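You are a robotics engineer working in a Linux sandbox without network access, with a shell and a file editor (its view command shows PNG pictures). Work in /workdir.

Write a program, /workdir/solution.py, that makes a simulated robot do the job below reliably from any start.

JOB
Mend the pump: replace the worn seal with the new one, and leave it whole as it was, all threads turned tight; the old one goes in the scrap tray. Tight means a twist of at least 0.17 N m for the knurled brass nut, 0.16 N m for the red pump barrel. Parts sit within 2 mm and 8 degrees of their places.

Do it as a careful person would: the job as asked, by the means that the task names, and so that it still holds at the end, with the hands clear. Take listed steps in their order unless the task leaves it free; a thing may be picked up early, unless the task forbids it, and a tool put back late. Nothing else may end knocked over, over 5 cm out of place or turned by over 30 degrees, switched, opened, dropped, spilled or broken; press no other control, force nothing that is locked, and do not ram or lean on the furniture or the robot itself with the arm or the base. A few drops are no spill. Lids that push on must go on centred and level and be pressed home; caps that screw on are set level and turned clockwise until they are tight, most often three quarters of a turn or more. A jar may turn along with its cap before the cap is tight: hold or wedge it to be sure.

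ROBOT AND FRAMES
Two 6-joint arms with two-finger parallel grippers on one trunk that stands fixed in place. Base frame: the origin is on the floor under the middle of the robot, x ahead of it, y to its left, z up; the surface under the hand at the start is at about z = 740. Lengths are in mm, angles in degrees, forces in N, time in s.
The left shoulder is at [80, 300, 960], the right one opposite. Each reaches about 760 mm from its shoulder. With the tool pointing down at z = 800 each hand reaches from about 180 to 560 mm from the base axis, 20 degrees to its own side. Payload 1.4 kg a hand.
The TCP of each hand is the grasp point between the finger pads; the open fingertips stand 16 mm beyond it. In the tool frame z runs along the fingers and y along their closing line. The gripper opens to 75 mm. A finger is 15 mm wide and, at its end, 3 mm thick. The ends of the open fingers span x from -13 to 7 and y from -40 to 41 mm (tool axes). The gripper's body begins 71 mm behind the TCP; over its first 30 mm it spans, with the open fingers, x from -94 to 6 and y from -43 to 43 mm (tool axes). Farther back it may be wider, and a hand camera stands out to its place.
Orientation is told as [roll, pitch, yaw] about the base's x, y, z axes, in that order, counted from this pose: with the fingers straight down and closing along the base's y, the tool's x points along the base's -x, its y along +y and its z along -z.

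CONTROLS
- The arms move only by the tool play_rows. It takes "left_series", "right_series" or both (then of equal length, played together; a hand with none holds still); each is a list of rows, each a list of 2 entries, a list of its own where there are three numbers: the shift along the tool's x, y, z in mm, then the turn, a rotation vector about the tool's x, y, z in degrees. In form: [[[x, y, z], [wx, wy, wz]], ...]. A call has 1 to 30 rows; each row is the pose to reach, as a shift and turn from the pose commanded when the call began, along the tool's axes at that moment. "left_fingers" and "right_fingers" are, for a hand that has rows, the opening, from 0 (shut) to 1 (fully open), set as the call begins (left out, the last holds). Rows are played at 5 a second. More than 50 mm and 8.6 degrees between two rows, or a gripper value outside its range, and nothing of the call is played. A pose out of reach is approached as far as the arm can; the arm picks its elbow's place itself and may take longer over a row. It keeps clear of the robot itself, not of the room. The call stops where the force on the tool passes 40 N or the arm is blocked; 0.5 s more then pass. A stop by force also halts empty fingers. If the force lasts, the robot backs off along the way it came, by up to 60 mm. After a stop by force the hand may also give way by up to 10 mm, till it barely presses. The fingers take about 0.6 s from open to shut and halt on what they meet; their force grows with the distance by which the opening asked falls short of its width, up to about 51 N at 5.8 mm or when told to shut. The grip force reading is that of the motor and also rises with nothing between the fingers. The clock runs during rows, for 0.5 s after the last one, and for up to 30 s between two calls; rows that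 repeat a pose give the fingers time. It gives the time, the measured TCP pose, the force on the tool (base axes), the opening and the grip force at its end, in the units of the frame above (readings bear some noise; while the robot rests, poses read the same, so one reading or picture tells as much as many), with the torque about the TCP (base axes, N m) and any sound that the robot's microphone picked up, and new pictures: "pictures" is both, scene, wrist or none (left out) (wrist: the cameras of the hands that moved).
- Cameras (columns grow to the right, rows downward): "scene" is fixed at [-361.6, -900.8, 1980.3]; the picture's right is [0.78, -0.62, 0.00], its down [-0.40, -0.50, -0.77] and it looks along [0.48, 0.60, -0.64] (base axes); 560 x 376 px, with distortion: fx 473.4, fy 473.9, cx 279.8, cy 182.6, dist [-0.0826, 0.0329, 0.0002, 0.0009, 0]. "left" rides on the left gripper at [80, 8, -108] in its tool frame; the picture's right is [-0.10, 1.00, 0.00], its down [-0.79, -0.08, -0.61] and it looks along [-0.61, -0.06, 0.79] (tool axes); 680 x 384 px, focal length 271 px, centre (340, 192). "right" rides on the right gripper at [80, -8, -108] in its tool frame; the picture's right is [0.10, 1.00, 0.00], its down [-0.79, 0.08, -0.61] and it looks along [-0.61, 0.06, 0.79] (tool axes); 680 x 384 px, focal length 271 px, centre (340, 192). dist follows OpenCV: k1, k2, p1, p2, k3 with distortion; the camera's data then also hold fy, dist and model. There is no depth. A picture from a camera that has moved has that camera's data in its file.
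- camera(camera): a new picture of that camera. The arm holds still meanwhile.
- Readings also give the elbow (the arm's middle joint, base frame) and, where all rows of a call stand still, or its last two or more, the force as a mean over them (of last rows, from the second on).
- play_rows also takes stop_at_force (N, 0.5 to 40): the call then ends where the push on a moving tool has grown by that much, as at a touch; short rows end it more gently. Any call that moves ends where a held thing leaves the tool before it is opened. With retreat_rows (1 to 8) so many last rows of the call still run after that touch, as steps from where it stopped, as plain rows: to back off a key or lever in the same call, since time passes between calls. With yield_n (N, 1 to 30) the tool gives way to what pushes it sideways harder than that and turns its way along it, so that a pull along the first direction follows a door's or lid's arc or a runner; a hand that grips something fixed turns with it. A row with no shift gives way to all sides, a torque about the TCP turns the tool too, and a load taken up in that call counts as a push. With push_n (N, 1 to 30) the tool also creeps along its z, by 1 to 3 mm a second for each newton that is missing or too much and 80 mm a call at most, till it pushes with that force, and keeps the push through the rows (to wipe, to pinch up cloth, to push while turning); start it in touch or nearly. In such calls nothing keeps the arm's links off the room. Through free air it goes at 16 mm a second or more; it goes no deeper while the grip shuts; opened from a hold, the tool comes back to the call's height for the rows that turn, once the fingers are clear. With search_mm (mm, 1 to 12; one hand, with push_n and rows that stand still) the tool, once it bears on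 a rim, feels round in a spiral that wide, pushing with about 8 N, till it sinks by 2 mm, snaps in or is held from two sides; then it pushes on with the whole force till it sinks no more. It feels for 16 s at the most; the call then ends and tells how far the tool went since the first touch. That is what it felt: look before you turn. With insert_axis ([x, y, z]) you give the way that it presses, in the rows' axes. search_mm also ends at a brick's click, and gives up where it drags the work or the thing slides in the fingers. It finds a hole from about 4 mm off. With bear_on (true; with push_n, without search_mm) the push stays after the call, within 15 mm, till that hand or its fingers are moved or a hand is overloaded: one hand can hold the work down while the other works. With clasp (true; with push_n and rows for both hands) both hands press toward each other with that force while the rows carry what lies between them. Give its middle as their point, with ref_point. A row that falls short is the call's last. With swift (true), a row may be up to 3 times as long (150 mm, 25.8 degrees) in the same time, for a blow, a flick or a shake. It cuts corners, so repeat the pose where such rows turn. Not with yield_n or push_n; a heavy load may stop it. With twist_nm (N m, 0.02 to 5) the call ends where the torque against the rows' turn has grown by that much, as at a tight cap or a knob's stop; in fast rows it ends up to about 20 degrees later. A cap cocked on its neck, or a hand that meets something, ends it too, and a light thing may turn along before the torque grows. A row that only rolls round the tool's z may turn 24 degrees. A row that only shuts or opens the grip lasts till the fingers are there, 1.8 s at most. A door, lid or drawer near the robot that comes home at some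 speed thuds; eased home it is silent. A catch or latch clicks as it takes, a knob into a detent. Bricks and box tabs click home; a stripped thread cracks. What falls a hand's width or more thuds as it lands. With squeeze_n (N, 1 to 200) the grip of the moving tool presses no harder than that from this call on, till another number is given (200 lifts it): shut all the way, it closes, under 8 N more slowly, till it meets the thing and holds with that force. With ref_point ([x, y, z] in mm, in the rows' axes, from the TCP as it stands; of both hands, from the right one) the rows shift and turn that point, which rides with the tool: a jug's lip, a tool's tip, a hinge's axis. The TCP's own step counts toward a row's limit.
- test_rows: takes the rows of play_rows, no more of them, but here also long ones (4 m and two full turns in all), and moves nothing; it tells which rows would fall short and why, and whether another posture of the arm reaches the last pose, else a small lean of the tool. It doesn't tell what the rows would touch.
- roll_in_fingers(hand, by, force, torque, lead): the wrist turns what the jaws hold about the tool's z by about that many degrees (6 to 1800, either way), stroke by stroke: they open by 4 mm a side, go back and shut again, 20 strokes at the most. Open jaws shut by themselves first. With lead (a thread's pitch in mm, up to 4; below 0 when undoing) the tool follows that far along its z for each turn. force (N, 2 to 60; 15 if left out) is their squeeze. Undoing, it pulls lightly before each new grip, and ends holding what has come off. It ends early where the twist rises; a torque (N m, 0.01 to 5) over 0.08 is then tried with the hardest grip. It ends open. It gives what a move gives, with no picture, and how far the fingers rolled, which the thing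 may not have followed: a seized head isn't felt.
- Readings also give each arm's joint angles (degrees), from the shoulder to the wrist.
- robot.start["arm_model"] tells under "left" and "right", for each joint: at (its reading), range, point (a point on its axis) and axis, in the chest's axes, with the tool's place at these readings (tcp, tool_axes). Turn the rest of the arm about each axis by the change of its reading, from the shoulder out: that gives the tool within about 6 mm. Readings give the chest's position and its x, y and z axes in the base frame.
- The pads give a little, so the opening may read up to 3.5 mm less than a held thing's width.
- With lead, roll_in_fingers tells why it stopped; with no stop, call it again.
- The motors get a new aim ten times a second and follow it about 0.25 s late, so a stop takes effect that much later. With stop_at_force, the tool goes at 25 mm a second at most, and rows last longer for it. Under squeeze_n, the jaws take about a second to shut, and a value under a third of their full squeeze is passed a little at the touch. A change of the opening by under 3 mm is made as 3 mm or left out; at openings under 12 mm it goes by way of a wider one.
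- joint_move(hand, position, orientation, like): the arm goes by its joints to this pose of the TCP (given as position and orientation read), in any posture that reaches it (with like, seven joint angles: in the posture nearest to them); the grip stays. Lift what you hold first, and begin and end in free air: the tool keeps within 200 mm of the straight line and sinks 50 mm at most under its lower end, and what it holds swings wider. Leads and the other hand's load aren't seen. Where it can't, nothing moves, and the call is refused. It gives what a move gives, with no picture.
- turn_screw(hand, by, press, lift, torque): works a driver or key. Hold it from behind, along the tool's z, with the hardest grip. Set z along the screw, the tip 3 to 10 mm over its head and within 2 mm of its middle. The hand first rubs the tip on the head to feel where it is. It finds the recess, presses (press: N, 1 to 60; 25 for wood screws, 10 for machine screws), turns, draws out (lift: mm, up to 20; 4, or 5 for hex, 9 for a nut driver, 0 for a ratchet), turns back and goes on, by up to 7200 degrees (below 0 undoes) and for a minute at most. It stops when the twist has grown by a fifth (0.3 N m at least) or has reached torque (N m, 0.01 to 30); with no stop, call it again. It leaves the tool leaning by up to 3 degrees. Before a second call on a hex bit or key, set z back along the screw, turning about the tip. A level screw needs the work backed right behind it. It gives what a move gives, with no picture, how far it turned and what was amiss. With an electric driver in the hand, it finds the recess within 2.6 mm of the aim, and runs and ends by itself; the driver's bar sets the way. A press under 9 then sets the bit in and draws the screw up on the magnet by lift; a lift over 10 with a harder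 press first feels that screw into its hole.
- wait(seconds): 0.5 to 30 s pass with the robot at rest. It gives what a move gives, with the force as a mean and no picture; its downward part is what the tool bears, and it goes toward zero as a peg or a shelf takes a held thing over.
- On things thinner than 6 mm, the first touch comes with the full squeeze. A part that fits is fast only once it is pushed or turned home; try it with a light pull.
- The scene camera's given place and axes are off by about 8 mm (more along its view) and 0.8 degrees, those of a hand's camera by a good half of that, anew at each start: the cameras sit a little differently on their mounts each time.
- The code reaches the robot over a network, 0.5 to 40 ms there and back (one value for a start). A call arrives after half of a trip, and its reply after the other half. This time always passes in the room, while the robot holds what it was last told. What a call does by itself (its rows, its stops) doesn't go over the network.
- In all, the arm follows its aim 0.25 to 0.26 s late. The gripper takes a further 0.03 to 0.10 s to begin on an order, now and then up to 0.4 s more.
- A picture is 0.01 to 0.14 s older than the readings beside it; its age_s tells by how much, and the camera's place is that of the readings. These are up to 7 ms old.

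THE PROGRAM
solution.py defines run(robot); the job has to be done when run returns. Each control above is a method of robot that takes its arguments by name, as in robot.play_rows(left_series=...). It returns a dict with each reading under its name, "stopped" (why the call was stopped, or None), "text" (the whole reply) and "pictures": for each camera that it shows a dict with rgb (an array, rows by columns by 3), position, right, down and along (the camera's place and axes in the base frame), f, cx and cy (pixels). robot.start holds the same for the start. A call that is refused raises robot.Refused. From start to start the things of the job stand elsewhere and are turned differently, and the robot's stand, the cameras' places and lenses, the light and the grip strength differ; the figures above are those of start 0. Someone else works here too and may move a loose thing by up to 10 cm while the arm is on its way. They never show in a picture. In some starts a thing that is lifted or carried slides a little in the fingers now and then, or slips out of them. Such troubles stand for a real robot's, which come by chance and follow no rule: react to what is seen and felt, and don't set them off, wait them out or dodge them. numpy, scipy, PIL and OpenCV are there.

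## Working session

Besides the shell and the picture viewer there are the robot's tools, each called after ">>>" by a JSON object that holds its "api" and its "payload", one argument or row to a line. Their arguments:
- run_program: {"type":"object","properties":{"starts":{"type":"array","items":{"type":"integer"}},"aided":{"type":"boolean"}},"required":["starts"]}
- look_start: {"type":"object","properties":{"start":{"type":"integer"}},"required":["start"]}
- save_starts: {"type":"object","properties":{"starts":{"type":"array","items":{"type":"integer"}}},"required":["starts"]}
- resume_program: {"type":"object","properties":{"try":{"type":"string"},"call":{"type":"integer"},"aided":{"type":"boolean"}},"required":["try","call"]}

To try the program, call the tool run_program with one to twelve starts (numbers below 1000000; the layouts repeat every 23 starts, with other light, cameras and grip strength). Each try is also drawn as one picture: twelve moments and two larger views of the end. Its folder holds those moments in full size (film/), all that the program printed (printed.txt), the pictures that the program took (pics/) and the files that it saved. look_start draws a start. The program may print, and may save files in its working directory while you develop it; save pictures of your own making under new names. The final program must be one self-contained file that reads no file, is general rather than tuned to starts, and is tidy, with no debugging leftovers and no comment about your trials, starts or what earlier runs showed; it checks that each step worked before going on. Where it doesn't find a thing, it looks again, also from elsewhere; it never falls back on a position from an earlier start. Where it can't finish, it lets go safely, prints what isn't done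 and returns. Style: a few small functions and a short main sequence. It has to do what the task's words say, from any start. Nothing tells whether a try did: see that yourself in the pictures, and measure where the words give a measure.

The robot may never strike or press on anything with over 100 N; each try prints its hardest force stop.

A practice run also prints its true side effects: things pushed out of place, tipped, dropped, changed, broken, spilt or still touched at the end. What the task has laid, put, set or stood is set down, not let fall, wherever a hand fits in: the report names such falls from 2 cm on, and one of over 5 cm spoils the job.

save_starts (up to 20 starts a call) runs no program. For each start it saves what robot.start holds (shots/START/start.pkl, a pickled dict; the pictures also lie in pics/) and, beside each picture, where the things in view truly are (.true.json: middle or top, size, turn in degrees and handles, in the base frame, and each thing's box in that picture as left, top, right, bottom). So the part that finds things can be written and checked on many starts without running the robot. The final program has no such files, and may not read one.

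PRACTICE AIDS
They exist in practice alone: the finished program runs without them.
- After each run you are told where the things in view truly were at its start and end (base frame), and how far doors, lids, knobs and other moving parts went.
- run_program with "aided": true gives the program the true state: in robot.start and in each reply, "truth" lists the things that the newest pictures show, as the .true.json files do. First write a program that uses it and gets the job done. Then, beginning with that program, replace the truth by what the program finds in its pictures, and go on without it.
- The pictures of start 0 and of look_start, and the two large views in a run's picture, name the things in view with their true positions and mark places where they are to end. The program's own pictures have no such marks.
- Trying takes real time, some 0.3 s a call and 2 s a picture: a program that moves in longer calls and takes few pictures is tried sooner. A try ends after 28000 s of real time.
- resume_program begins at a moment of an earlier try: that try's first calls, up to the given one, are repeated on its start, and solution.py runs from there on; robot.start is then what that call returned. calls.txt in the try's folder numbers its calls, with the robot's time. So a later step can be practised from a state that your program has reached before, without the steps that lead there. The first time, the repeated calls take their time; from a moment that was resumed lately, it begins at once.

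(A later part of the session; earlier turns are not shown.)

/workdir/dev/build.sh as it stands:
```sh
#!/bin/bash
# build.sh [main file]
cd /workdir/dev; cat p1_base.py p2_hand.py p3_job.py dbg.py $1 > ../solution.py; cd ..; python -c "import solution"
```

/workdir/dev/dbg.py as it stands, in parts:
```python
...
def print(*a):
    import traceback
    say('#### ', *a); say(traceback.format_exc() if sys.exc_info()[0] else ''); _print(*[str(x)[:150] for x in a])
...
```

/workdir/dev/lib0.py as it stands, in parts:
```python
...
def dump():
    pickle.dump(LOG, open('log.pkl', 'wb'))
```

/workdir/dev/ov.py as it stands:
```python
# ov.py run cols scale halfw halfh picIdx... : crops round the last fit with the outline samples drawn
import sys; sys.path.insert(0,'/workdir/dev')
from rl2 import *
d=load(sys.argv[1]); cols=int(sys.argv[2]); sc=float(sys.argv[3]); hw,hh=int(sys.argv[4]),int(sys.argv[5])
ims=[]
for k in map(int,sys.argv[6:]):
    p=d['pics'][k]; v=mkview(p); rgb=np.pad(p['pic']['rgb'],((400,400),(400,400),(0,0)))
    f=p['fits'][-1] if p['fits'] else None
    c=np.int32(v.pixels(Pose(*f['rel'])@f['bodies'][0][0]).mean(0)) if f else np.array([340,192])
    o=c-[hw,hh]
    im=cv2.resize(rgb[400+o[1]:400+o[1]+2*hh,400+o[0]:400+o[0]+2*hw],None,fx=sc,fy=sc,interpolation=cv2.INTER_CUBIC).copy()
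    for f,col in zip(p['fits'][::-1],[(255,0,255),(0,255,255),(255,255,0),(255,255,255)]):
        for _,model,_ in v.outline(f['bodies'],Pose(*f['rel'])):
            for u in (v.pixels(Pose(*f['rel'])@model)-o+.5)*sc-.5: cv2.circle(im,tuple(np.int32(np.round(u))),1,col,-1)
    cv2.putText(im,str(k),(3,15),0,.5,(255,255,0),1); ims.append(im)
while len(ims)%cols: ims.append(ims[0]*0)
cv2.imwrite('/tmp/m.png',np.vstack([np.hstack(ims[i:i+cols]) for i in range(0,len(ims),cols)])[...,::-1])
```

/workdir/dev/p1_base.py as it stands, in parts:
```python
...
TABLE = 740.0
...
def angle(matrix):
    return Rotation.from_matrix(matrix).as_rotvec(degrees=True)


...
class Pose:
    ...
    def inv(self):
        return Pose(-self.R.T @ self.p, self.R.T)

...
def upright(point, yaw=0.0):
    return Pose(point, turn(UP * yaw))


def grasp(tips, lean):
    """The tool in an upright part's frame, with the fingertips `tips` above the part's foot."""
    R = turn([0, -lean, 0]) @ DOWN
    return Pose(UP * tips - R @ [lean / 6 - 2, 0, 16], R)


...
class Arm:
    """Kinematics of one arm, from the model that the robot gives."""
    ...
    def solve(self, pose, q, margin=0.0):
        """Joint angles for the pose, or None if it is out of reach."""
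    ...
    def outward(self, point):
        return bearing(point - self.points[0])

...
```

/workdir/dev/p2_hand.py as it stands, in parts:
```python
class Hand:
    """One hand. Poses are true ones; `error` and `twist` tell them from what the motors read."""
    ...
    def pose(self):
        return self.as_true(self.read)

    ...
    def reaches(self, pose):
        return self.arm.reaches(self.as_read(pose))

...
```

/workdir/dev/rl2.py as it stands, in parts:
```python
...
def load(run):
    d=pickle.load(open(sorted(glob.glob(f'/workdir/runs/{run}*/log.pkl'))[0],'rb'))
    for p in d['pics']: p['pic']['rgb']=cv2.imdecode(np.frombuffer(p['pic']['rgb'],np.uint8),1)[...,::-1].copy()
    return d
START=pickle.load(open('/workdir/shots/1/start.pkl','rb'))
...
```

View /tmp/m.png

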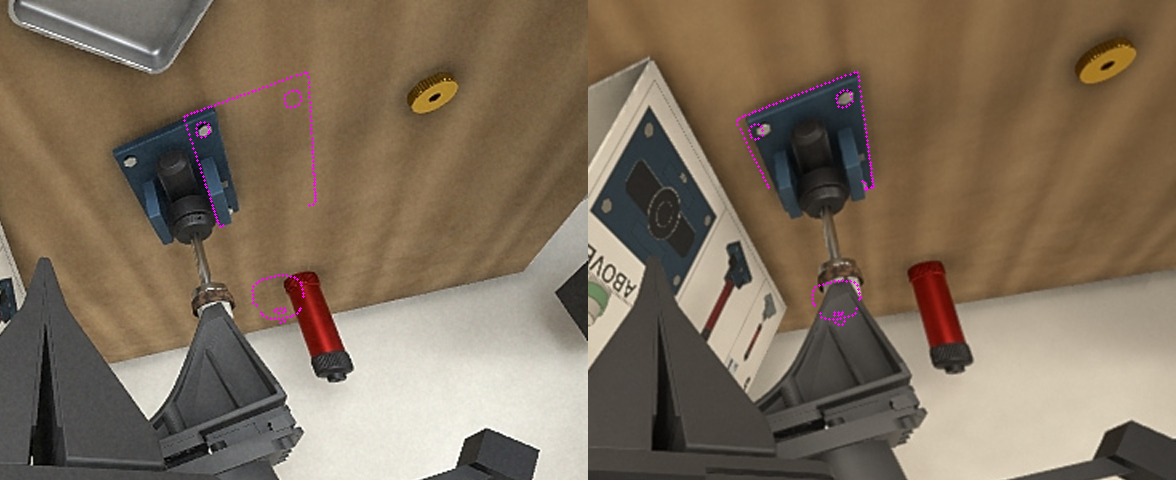

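```bash
cd /workdir/dev; cat > x.sh <<'E'
#!/bin/bash
# x.sh run t0 t1 [chars]: compact trace with positions, searches and fits
r=$(ls -d /workdir/runs/$1* | sort | head -1)
awk -v a=$2 -v b=$3 '/^ *[0-9]+\.[0-9] [lr] /{t=$1} t>=a && t<=b' $r/trace.txt | grep -E "^ *[0-9.]+ l |search |fit (rech|look)|truth|pic .*recheck|####|  ! " | sed -E 's/ +/ /g; s/\[ /[/g; s/ \]/]/g; s/ l / /; s/ miss=\[[^]]*\]//; s/ o=\[[^]]*\]//; s/ Tz=\S+//; s/(<[a-z_]+)+//; s/F=\[[^,]*,[^,]*, ([^]]*)\]/F\1/; s/(fit .* d \[[^]]*\]).*/\1/; s/fit recheck/fit/; s/ recheck$//; s/ g=0\.[0-9]//; s/\.0,/,/g; s/([0-9]\.[0-9])[0-9]([] ])/\1\2/g' | cut -c1-140 | tr '\n' '|' | cut -c1-${4:-2500}; echo
E
chmod +x x.sh; grep -E "SNAP" ../runs/045_start13/trace.txt | tail -1;  grep -E "SNAP" ../runs/045_start10/trace.txt | tail -2; t=$(grep SNAP ../runs/045_start13/trace.txt | tail -1 | awk '{print $NF}'); ./x.sh 045_start13 $t 2000 1800;  t=$(grep SNAP ../runs/045_start10/trace.txt | tail -1 | awk '{print $NF}'); ./x.sh 045_start10 $t 2000 2200
```

```text
==== SNAP put_on spreader 577.5
==== SNAP recover new seal 594.2
==== SNAP put_on new seal 605.0
 578.2 go p=[474.6 99.1 918.] F0.8 w=51.7| 581.6 go p=[314. 187.1 831.7] F4.0 w=40.5| pic 103| search spreader 1.0 [320. 186.6] -90 truth ([318, 190, 748.0], -94, 0)| fit 0.6 d [-0.7 -1.7 -1.3]| 583.0 go p=[314.6 187.6 782.8] F3.8 w=40.5| pic 104| fit 0.6 d [-2.1 0.1 0.6]| 586.2 shiver p=[314.1 186.8 765.6] F-0.4 w=40.5| pic 105| fit 0.6 d [5.7 -3.5 -4.1]| 588.3 go p=[315.2 187.9 919.3] F-3.9 w=40.5| 590.6 go p=[318.3 183.9 826.2] F4.3 w=40.5| pic 106| search spreader 1.0 [316. 184.] -90 truth ([318, 190, 748.0], -94, 0)| fit 0.7 d [2.3 0.6 -0.6]| 591.9 go p=[314.3 186.4 783.3] F1.4 w=40.5| pic 107| fit 0.6 d [-0.8 0.2 -0.2]| 595.1 shiver p=[314.5 187.4 765.1]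 F0.4 w=40.5| pic 108| fit 0.6 d [4.9 -3.0 -3.5]| 597.1 go p=[313.8 188.8 919.1] F-4.7 w=40.5| 599.5 go p=[317.6 183.2 826.] F2.6 w=40.5| pic 109| search spreader 1.0 [316. 182.6] -90 truth ([318, 190, 748.0], -94, 0)| fit 0.6 d [1.4 1.7 0.1]| 600.7 go p=[312. 186.2 784.5] F3.7 w=40.5| pic 110| fit 0.6 d [0.5 0.3 -1.8]| 603.9 shiver p=[314.3 186.7 764.6] F-0.9 w=40.5| pic 111| fit 0.6 d [4.8 -4.0 -3.5]| 606.0 go p=[314.8 187.8 919.1] F-4.9 w=40.5| 608.3 go p=[317.6 181.4 827.1] F3.4 w=40.5| pic 112| search spreader 1.0 [318. 182.] -90 truth ([318, 190, 748.0], -94, 0)| fit 0.6 d [0.5 1.4 -1.1]| 609.7 go p=[313. 184.6 783.5] F3.2 w=40.5| pic 113| fit 0.6 d [-0.4 1.4 -0.5]| 612.9 shiver p=[313.4 186.7 764.5] F0.4 w=40.5| pic 114| fit 0.5 d [3.9 -2.9 -2.4]| 614.9 go p=[315.5 187.1 917.9] F-4.1 w=40.5| 617.2 go p=[317.8 183.3 827.5] F3.1 w=40.5| pic 115| search spreader 1.0 [316. 185.] -90 truth ([318, 190, 748.0], -94, 0)| fit 0.7 d [1.6 -0.1 -0.1]| 618.6 go p=[313. 185.3 784.5] F4.1 w=40.5| pic 116| fit 0.6 d [-0.3 0.1 -0.2]| 621.8 shiver p=[314. 186.8 765.6] F0.7 w=40.5| pic 117| fit 0.6 d [4.9 -2.9 -3.9]| 623.8 go 

 605.7 go p=[471.4 102.7 914.2] F-2.9 w=52.0| 607.4 go p=[473.2 98.7 912.] F3.2 w=52.0| 608.4 go p=[472.9 99.4 899.6] F2.2 w=52.0| 611.7 shiver p=[473.2 99.6 894.3] F-2.0 w=52.0| 614.8 shiver p=[473.6 100.1 895.9] F-0.1 w=52.0| 615.7 grip p=[473.1 100.6 896.3] F-0.3 w=27.2 g=54.4| 620.2 push_home p=[473.1 100.5 896.3] F0.5 w=28.0 g=53.9 part=[476.7 100.2 139.3]| 620.9 go p=[473.4 101.3 895.1] F5.6 w=28.0 g=53.4 part=[477. 101.1 138.1]| fit look 0.2 d [7.0 1.4 2.4]| pic 115 locate hold [0.8 0. 17.3] [0. -15. 0.] part [476.9 101.0 138.0] truth ([480, 106, 883.0], 4, 37)| 621.8 go p=[472.6 100.9 893.9] F6.9 w=28.0 g=53.7 part=[476.1 100.7 136.9]| fit look 0.4 d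 [7.3 1.1 2.6]| pic 116 locate hold [0.8 0. 17.3] [0. -15. 0.] part [476.1 100.6 136.8] truth ([480, 106, 883.0], 4, 37)| 622.7 go p=[472.6 100.8 893.7] F12.3 w=28.0 g=53.8 part=[476.2 100.6 136.7]| fit look 0.3 d [7.4 1.2 2.3]| pic 117 locate hold [0.8 0. 17.3] [0. -15. 0.] part [476.1 100.6 136.7] truth ([480, 106, 882.0], 5, 37)| 623.6 go p=[472.9 101.7 893.6] F16.1 w=28.0 g=54.2 part=[476.5 101.5 136.6]| fit look 0.3 d [7.9 1.1 2.2]| pic 118 locate hold [0.8 0. 17.3] [0. -15. 0.] part [476.4 101.5 136.6] truth ([480, 106, 882.0], 5, 37)| 624.4 go p=[471.6 102. 893.] F19.9 w=28.0 g=53.9 part=[475.1 101.9 136.]| fit look 0.2 d [7.6 1.2 2.6]| pic 119 locate hold [0.8 0. 17.3] [0. -15. 0.] part [475.1 101.9 135.9] truth ([480, 106, 882.0], 5, 37)| 625.3 go p=[471.9 101.8 891.9] F22.9 w=27.8 g=53.4 part=[475.5 101.7 134.9]| fit look 0.3 d [7.6 1.0 2.4]| pic 120 locate hold [0.8 0. 17.3] [0. -15. 0.] part [475.4 101.6 134.9] truth ([480, 106, 882.0], 7, 36)| 626.2 go p=[473. 101.7 888.1] F25.7 w=27.5 g=54.1 part=[476.5 101.7 131.1]| fit look 0.3 d [7.9 1.3 2.6]| pic 121 locate hold [0.8 0. 17.3] [0. -15. 0.] part [476.4 101.7 131.0] truth ([480, 106, 882.0], 11, 36)| 627.2 go p=[473.7 102.3 891.8] F29.0 w=27.5 g=53.9 part=[477.4 102.2 134.8]| 628.1 go p=[477.7 100.1 901.7] F19.6 w=27.5 g=54.2 part=[481.8 99.8 144.8]| fit look 0.4 d [7.9 1.7 2.6]| pic 122 locate hold [0.8 0. 17.3] [0. -15. 0.] part [481.8 99.8 144.8] truth ([480, 106, 882.0], 11, 36)| 630.4 relax p=[474.6 101.5 898.5] F0.3 w=27.5 g=54.5 part=[47
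```

```bash
cd /workdir/dev; ./x.sh 045_start10 628 2000 9000 | sed -E 's/\| [0-9.]+ (go|shiver) [^|]*//g' | cut -c1-1900; n=$(grep -oE "pic [0-9]+ recheck" ../runs/045_start10/trace.txt | tail -2 | awk '{print $2}' | tr '\n' ' '); python ov.py 045_start13 2 3 50 45 104 105; cp /tmp/m.png /tmp/m1.png; python ov.py 045_start10 2 3 50 45 $n 115 114;  python -c "
import cv2,numpy as np
b=cv2.imread('/tmp/m.png'); a=cv2.imread('/tmp/m1.png')
cv2.imwrite('/tmp/m.png',np.hstack([np.vstack([a[:,:300],a[:,300:]]),b]))"
```

```text
 628.1 go p=[477.7 100.1 901.7] F19.6 w=27.5 g=54.2 part=[481.8 99.8 144.8]| fit look 0.4 d [7.9 1.7 2.6]| pic 122 locate hold [0.8 0. 17.3] [0. -15. 0.] part [481.8 99.8 144.8] truth ([480, 106, 882.0], 11, 36)| 630.4 relax p=[474.6 101.5 898.5] F0.3 w=27.5 g=54.5 part=[478.5 101.4 141.6]| fit look 0.4 d [7.5 1.7 0.8]| pic 123 withdraw hold [0.8 0. 17.3] [0. -15. 0.] part [477.7 102.2 163.1] truth ([479, 106, 903.0], 11, 36)| fit look 0.3 d [6.6 1.4 0.6]| pic 124 fetch hold [0.8 0. 17.3] [0. -15. 0.] part [477.5 99.8 164.7] truth ([478, 103, 905.0], 10, 37)| fit look 0.2 d [6.7 0.5 1.9]| pic 125 outlooks hold [0.8 0. 17.3] [0. -15. 0.] part [299.6 290.4 215.6] truth ([300, 287, 957.0], 6, 42)| fit look 0.1 d [6.5 0.7 1.8]| pic 126 outlooks hold [0.8 0. 17.3] [0. -15. 0.] part [327.5 129.6 234.3] truth ([330, 136, 974.0], -9, 35)| search scrap tray 0.6 [320. -32.] -30 truth ([311, -19, 751.0], 153, 0)| search scrap tray 0.9 [316. -40.] -50 truth ([311, -19, 751.0], 153, 0)| fit look 0.2 d [6.6 0.7 1.8]| pic 127 set_down hold [0.8 0. 17.3] [0. -15. 0.] part [290.5 240.3 32.5] truth ([291, 240, 773.0], -30, 34)| 653.6 relax p=[286.6 242.8 767.] F2.8 w=27.2 g=53.8 part=[289.2 240.1 10.]| 654.6 release p=[286.7 242.8 767.] F0.9 w=40.2| pic 128| fit 0.9 d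 [-2.5 1.6 7.7]| pic 129| search new seal 1.0 [294.6 240.6] -90 truth ([286, 243, 745.0], -31, 0)| fit 0.9 d [-7.0 2.9 9.1]| ! left hand out of reach, approached as far as the arm can: row 4 (row 4: the arm would meet the robot's body; short by 7.0 mm and 0.0 degr| pic 130| fit 1.0 d [-1.0 -0.3 -0.4]| ! left hand out of reach, approached as far as the arm can: row 2 (row 2: the arm would meet the robot's body; short by 5.0 mm and 3.0 degr| ! left hand out of reach, approached as far as the arm can: row 1 (row 1: the arm would meet the robot's body; short by 7.0 mm and 2.0 degr| ! left hand out of reach, approached as far a
```

View /tmp/m.png

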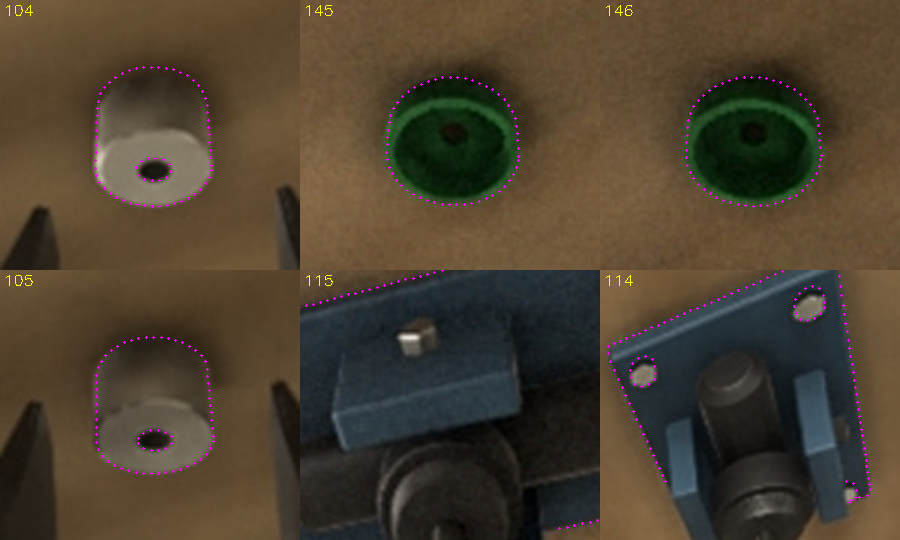

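```bash
cd /workdir/dev; for r in ../runs/036* ../runs/045*; do grep -A40 -m1 "SNAP land spreader" $r/trace.txt | grep -m1 SIGHT | sed -E 's/.*hold (\[[^]]*\]).*/\1/; s/ +/ /g' | tr '\n' ' '; done; python - <<'E'
from rl2 import *
import json
print('nominal', grasp(10.5,19).inv().p)
for s in range(23):
    T=json.load(open(f'/workdir/shots/{s}/pics/000_scene.true.json')); T=T['things'] if isinstance(T,dict) else T
    print(s,[ (t['name'][-4:],*map(int,t['centre'][:2])) for t in T if t['name'] in('new seal','scrap tray')],end='; ')
E
cat > e34.py <<'E'
def main(robot):
    hand = Hand(robot, 'left'); out = []
    for y in (-100, 20, 140, 260, 380):
      for lean in (0, 10, 19):
        for dyaw in (0, -45, 45):
            for x in range(180, 340, 15):
                p = np.array([x, y, TABLE]); pose = upright(p, hand.arm.outward(p) + dyaw) @ grasp(1.4, lean)
                if not hand.reaches(pose): continue
                row = hand.aim.inv() @ pose
                r = robot.test_rows(left_series=[[row.p.tolist(), angle(row.R).tolist()]])
                out.append((x, y, lean, dyaw, r['text'], hand.arm.solve(pose, hand.arm.rest, 3)))
                if 'short' not in r['text']: break
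    pickle.dump(out, open('grid.pkl', 'wb'))
E
./build.sh e34.py
```

```text
[ 0.65 -0.38 28.7 ] [ 4.24 -0.33 25.44] [ 1.32 -0.17 27.34] [ 2.42 -0.34 24.95] [ 2.5 -0.39 25.44] nominal [ 4.58513229  0.         25.92794504]
0 [('seal', 575, 188), ('tray', 501, 58)]; 1 [('seal', 538, 7), ('tray', 358, -49)]; 2 [('seal', 446, 162), ('tray', 432, -113)]; 3 [('seal', 514, 265), ('tray', 366, 76)]; 4 [('seal', 444, 208), ('tray', 449, -30)]; 5 [('seal', 371, 50), ('tray', 423, -151)]; 6 [('seal', 407, 86), ('tray', 400, -31)]; 7 [('seal', 539, -72), ('tray', 402, -56)]; 8 [('seal', 468, 2), ('tray', 552, -31)]; 9 [('seal', 450, -93), ('tray', 366, 78)]; 10 [('seal', 495, -21), ('tray', 315, -16)]; 11 [('seal', 545, -15), ('tray', 370, -38)]; 12 [('seal', 343, 26), ('tray', 451, -69)]; 13 [('seal', 490, -38), ('tray', 388, -1)]; 14 [('seal', 350, 142), ('tray', 472, -49)]; 15 [('seal', 349, -19), ('tray', 525, -35)]; 16 [('seal', 581, 14), ('tray', 459, -76)]; 17 [('seal', 455, -77), ('tray', 358, -103)]; 18 [('seal', 484, -45), ('tray', 561, 148)]; 19 [('seal', 507, -90), ('tray', 329, -32)]; 20 [('seal', 503, 27), ('tray', 419, -8)]; 21 [('seal', 355, -10), ('tray', 467, -73)]; 22 [('seal', 435, 185), ('tray', 406, 65)]; 
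```

>>> {"api": "run_program", "payload": {
  "starts": [10]
}}

```text
start 10: the program ran to its end; ended at 2 s after 216 calls; force stops 0; side effects: none; picture: runs/050_start10/film.png
truly, at the start (base frame, mm): new seal middle [495.0, -21.0, 745.0], turned -29.0 degrees; red pump barrel middle [477.0, 105.0, 854.0], turned -90.0 degrees; scrap top [315.0, -16.0, 744.0], turned 153.0 degrees; brush wheel middle [437.0, -290.0, 756.0], turned -75.0 degrees; brush wheel middle [517.0, -300.0, 756.0], turned -84.0 degrees; front orange clip middle [432.0, -433.0, 776.0], turned to 80.0 degrees (shut 0.0, open 80.0); paddle wheel middle [512.0, -235.0, 756.0], turned -100.0 degrees; black handle middle [470.0, -180.0, 751.0], turned -86.0 degrees; blue cleaner tub middle [461.0, -425.0, 764.0], turned -90.0 degrees; back orange clip middle [512.0, -433.0, 776.0], turned to 80.0 degrees (shut 0.0, open 80.0); yellow sponge middle [437.0, -550.0, 767.0], turned -76.0 degrees; scrap tray middle [315.0, -16.0, 751.0], turned 153.0 degrees; leaflet middle [726.0, -425.0, 873.0], turned -90.0 degrees; clear cleaner lid middle [517.0, -615.0, 758.0], turned -87.0 degrees; leaflet middle [755.0, 90.0, 873.0], turned -82.0 degrees
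truly, at the end (base frame, mm): new seal middle [495.0, -21.0, 745.0], turned -29.0 degrees; red pump barrel middle [477.0, 105.0, 854.0], turned -90.0 degrees; scrap top [315.0, -16.0, 744.0], turned 153.0 degrees; brush wheel middle [437.0, -290.0, 756.0], turned -75.0 degrees; brush wheel middle [517.0, -300.0, 756.0], turned -84.0 degrees; front orange clip middle [432.0, -433.0, 776.0], turned to 80.0 degrees (shut 0.0, open 80.0); paddle wheel middle [512.0, -235.0, 756.0], turned -100.0 degrees; black handle middle [470.0, -180.0, 751.0], turned -86.0 degrees; blue cleaner tub middle [461.0, -425.0, 764.0], turned -90.0 degrees; back orange clip middle [512.0, -433.0, 776.0], turned to 80.0 degrees (shut 0.0, open 80.0); yellow sponge middle [437.0, -550.0, 767.0], turned -76.0 degrees; scrap tray middle [315.0, -16.0, 751.0], turned 153.0 degrees; leaflet middle [726.0, -425.0, 873.0], turned -90.0 degrees; clear cleaner lid middle [517.0, -615.0, 758.0], turned -87.0 degrees; leaflet middle [755.0, 90.0, 873.0], turned -82.0 degrees
truly, parts that move: front orange clip turns from 0 (shut) to 80 (open) degrees: 80 at the start, 80 to 80 on the way, 80 at the end; back orange clip turns from 0 (shut) to 80 (open) degrees: 80 at the start, 80 to 80 on the way, 80 at the end
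real 25 cpu 3 pics 0 last []
```

```bash
cd /workdir/dev; python - <<'E'
from rl2 import *
import collections,re
G=pickle.load(open(glob.glob('/workdir/runs/050*/grid.pkl')[0],'rb'))
print(collections.Counter(re.sub(r'[\d.]+','#',g[4])[:150] for g in G).most_common(4))
R=collections.OrderedDict()
for x,y,lean,dy,t,q in G:
    p=np.array([x,y,TABLE]); arm=Arm(START,'left'); pose=upright(p,arm.outward(p)+dy)@grasp(1.4,lean); w=pose@np.array([0,0,-200.])
    R.setdefault((y,lean,dy),[]).append((x,'body' in t,w,q))
for k,v in R.items():
    bad=[a for a in v if a[1]]
    if bad: print(k,'from',v[0][0],'last bad',bad[-1][0],np.round(bad[-1][2]),np.round(bad[-1][3][:4]))
E
```

```text
[("left hand would fall short: row # (row #: the arm would meet the robot's body; short by # mm and # degrees; no clear posture reaches the last pose fro", 171), ('every row is in reach', 45)]
(-100, 0, 0) from 180 last bad 210 [209. -98. 957.] [69. 57. 72. 51.]
(-100, 0, -45) from 180 last bad 240 [241. -98. 957.] [69. 57. 72. 51.]
(-100, 0, 45) from 180 last bad 195 [193. -99. 957.] [68. 53. 79. 48.]
(-100, 10, 0) from 180 last bad 225 [211. -65. 954.] [68. 48. 87. 34.]
(-100, 10, -45) from 180 last bad 240 [253. -65. 954.] [67. 50. 85. 38.]
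(-100, 10, 45) from 180 last bad 270 [234. -89. 954.] [61. 52. 80. 41.]
(-100, 19, 0) from 180 last bad 225 [199. -36. 946.] [ 68.  42. 101.  18.]
(-100, 19, -45) from 180 last bad 240 [265. -35. 946.] [64. 45. 95. 27.]
(-100, 19, 45) from 180 last bad 300 [233. -83. 946.] [61. 50. 85. 32.]
(20, 0, 0) from 180 last bad 210 [209.  22. 957.] [ 62.  37. 111.  32.]
(20, 0, -45) from 180 last bad 240 [240.  22. 957.] [ 62.  37. 110.  33.]
(20, 0, 45) from 180 last bad 180 [178.  21. 957.] [ 62.  33. 118.  29.]
(20, 10, 0) from 180 last bad 225 [206.  53. 954.] [ 59.  30. 121.  19.]
(20, 10, -45) from 180 last bad 225 [234.  57. 954.] [ 61.  30. 121.  21.]
(20, 10, 45) from 180 last bad 270 [233.  25. 954.] [ 52.  34. 114.  25.]
(20, 19, 0) from 180 last bad 225 [190.  80. 946.] [ 59.  25. 132.   4.]
(20, 19, -45) from 180 last bad 225 [242.  87. 946.] [ 57.  26. 128.  12.]
(20, 19, 45) from 180 last bad 300 [231.  25. 946.] [ 51.  33. 116.  17.]
(140, 0, 0) from 180 last bad 210 [209. 141. 957.] [ 47.  22. 137.  21.]
(140, 0, -45) from 180 last bad 225 [225. 142. 957.] [ 51.  22. 137.  21.]
(140, 10, 0) from 180 last bad 255 [226. 164. 954.] [ 39.  19. 140.  11.]
(140, 10, -45) from 180 last bad 225 [224. 178. 954.] [ 46.  16. 145.  12.]
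(140, 10, 45) from 180 last bad 270 [233. 135. 954.] [ 36.  21. 137.  15.]
(140, 19, 0) from 195 last bad 270 [215. 182. 946.] [ 37.  16. 147.  -1.]
(140, 19, -45) from 180 last bad 225 [224. 209. 946.] [ 41.  12. 152.   4.]
(140, 19, 45) from 180 last bad 300 [232. 126. 946.] [ 36.  21. 138.   8.]
(260, 0, 0) from 180 last bad 195 [193. 261. 957.] [ 16.  10. 156.  14.]
(260, 0, -45) from 195 last bad 210 [209. 262. 957.] [ 24.  10. 155.  15.]
(260, 0, 45) from 195 last bad 195 [193. 259. 957.] [  7.   8. 158.  14.]
(260, 10, 0) from 225 last bad 270 [233. 267. 954.] [ 11.  13. 149.   8.]
(260, 10, 45) from 225 last bad 255 [223. 239. 954.] [  9.  11. 152.   9.]
(260, 19, 0) from 270 last bad 300 [232. 271. 946.] [  9.  13. 151.  -3.]
(260, 19, 45) from 255 last bad 285 [228. 220. 946.] [ 13.  12. 152.   4.]
(380, 0, 0) from 180 last bad 195 [193. 379. 957.] [-31.  12. 152.  15.]
(380, 0, -45) from 180 last bad 180 [178. 380. 957.] [-24.   9. 158.  14.]
(380, 0, 45) from 180 last bad 210 [209. 378. 957.] [-37.  13. 152.  16.]
(380, 10, 0) from 210 last bad 270 [235. 367. 954.] [-21.  15. 146.   8.]
(380, 10, -45) from 210 last bad 270 [235. 395. 954.] [-19.  15. 146.  11.]
(380, 10, 45) from 210 last bad 225 [213. 344. 954.] [-28.   8. 156.   8.]
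(380, 19, 0) from 255 last bad 300 [234. 358. 946.] [-18.  14. 149.  -2.]
(380, 19, -45) from 240 last bad 270 [207. 408. 946.] [-24.  11. 153.   3.]
```

```bash
cd /workdir/dev; python - <<'E'
from rl2 import *
G=pickle.load(open(glob.glob('/workdir/runs/050*/grid.pkl')[0],'rb')); arm=Arm(START,'left')
print([np.round(arm.tool.inv()@p) for p in arm.points[3:]])
for L in (150,200,230,260,300):
  for X in (-44,-20,0):
    b=[];g=[]
    for x,y,lean,dy,t,q in G:
        p=np.array([x,y,TABLE]); pose=upright(p,arm.outward(p)+dy)@grasp(1.4,lean)
        (b if 'body' in t else g).append((pose@np.array([X,0,-L]))[0])
    print(L,X,np.round(sorted(b)[-3:]),np.round(sorted(g)[:3]))
E
```

```text
[array([ -44.,    1., -240.]), array([ -83.,    0., -166.]), array([ -44.,    0., -131.])]
150 -44 [289. 289. 289.] [222. 232. 234.]
150 -20 [267. 267. 268.] [198. 212. 212.]
150 0 [250. 250. 259.] [178. 193. 193.]
200 -44 [275. 275. 275.] [222. 225. 228.]
200 -20 [253. 253. 258.] [198. 212. 212.]
200 0 [252. 253. 265.] [178. 193. 193.]
230 -44 [270. 270. 270.] [220. 222. 225.]
230 -20 [248. 249. 261.] [198. 208. 212.]
230 0 [255. 255. 268.] [178. 193. 193.]
260 -44 [265. 265. 266.] [215. 221. 222.]
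260 -20 [250. 252. 265.] [198. 202. 210.]
260 0 [257. 259. 271.] [178. 192. 193.]
300 -44 [259. 259. 261.] [207. 215. 218.]
300 -20 [253. 257. 269.] [195. 198. 206.]
300 0 [260. 264. 276.] [178. 185. 193.]
```

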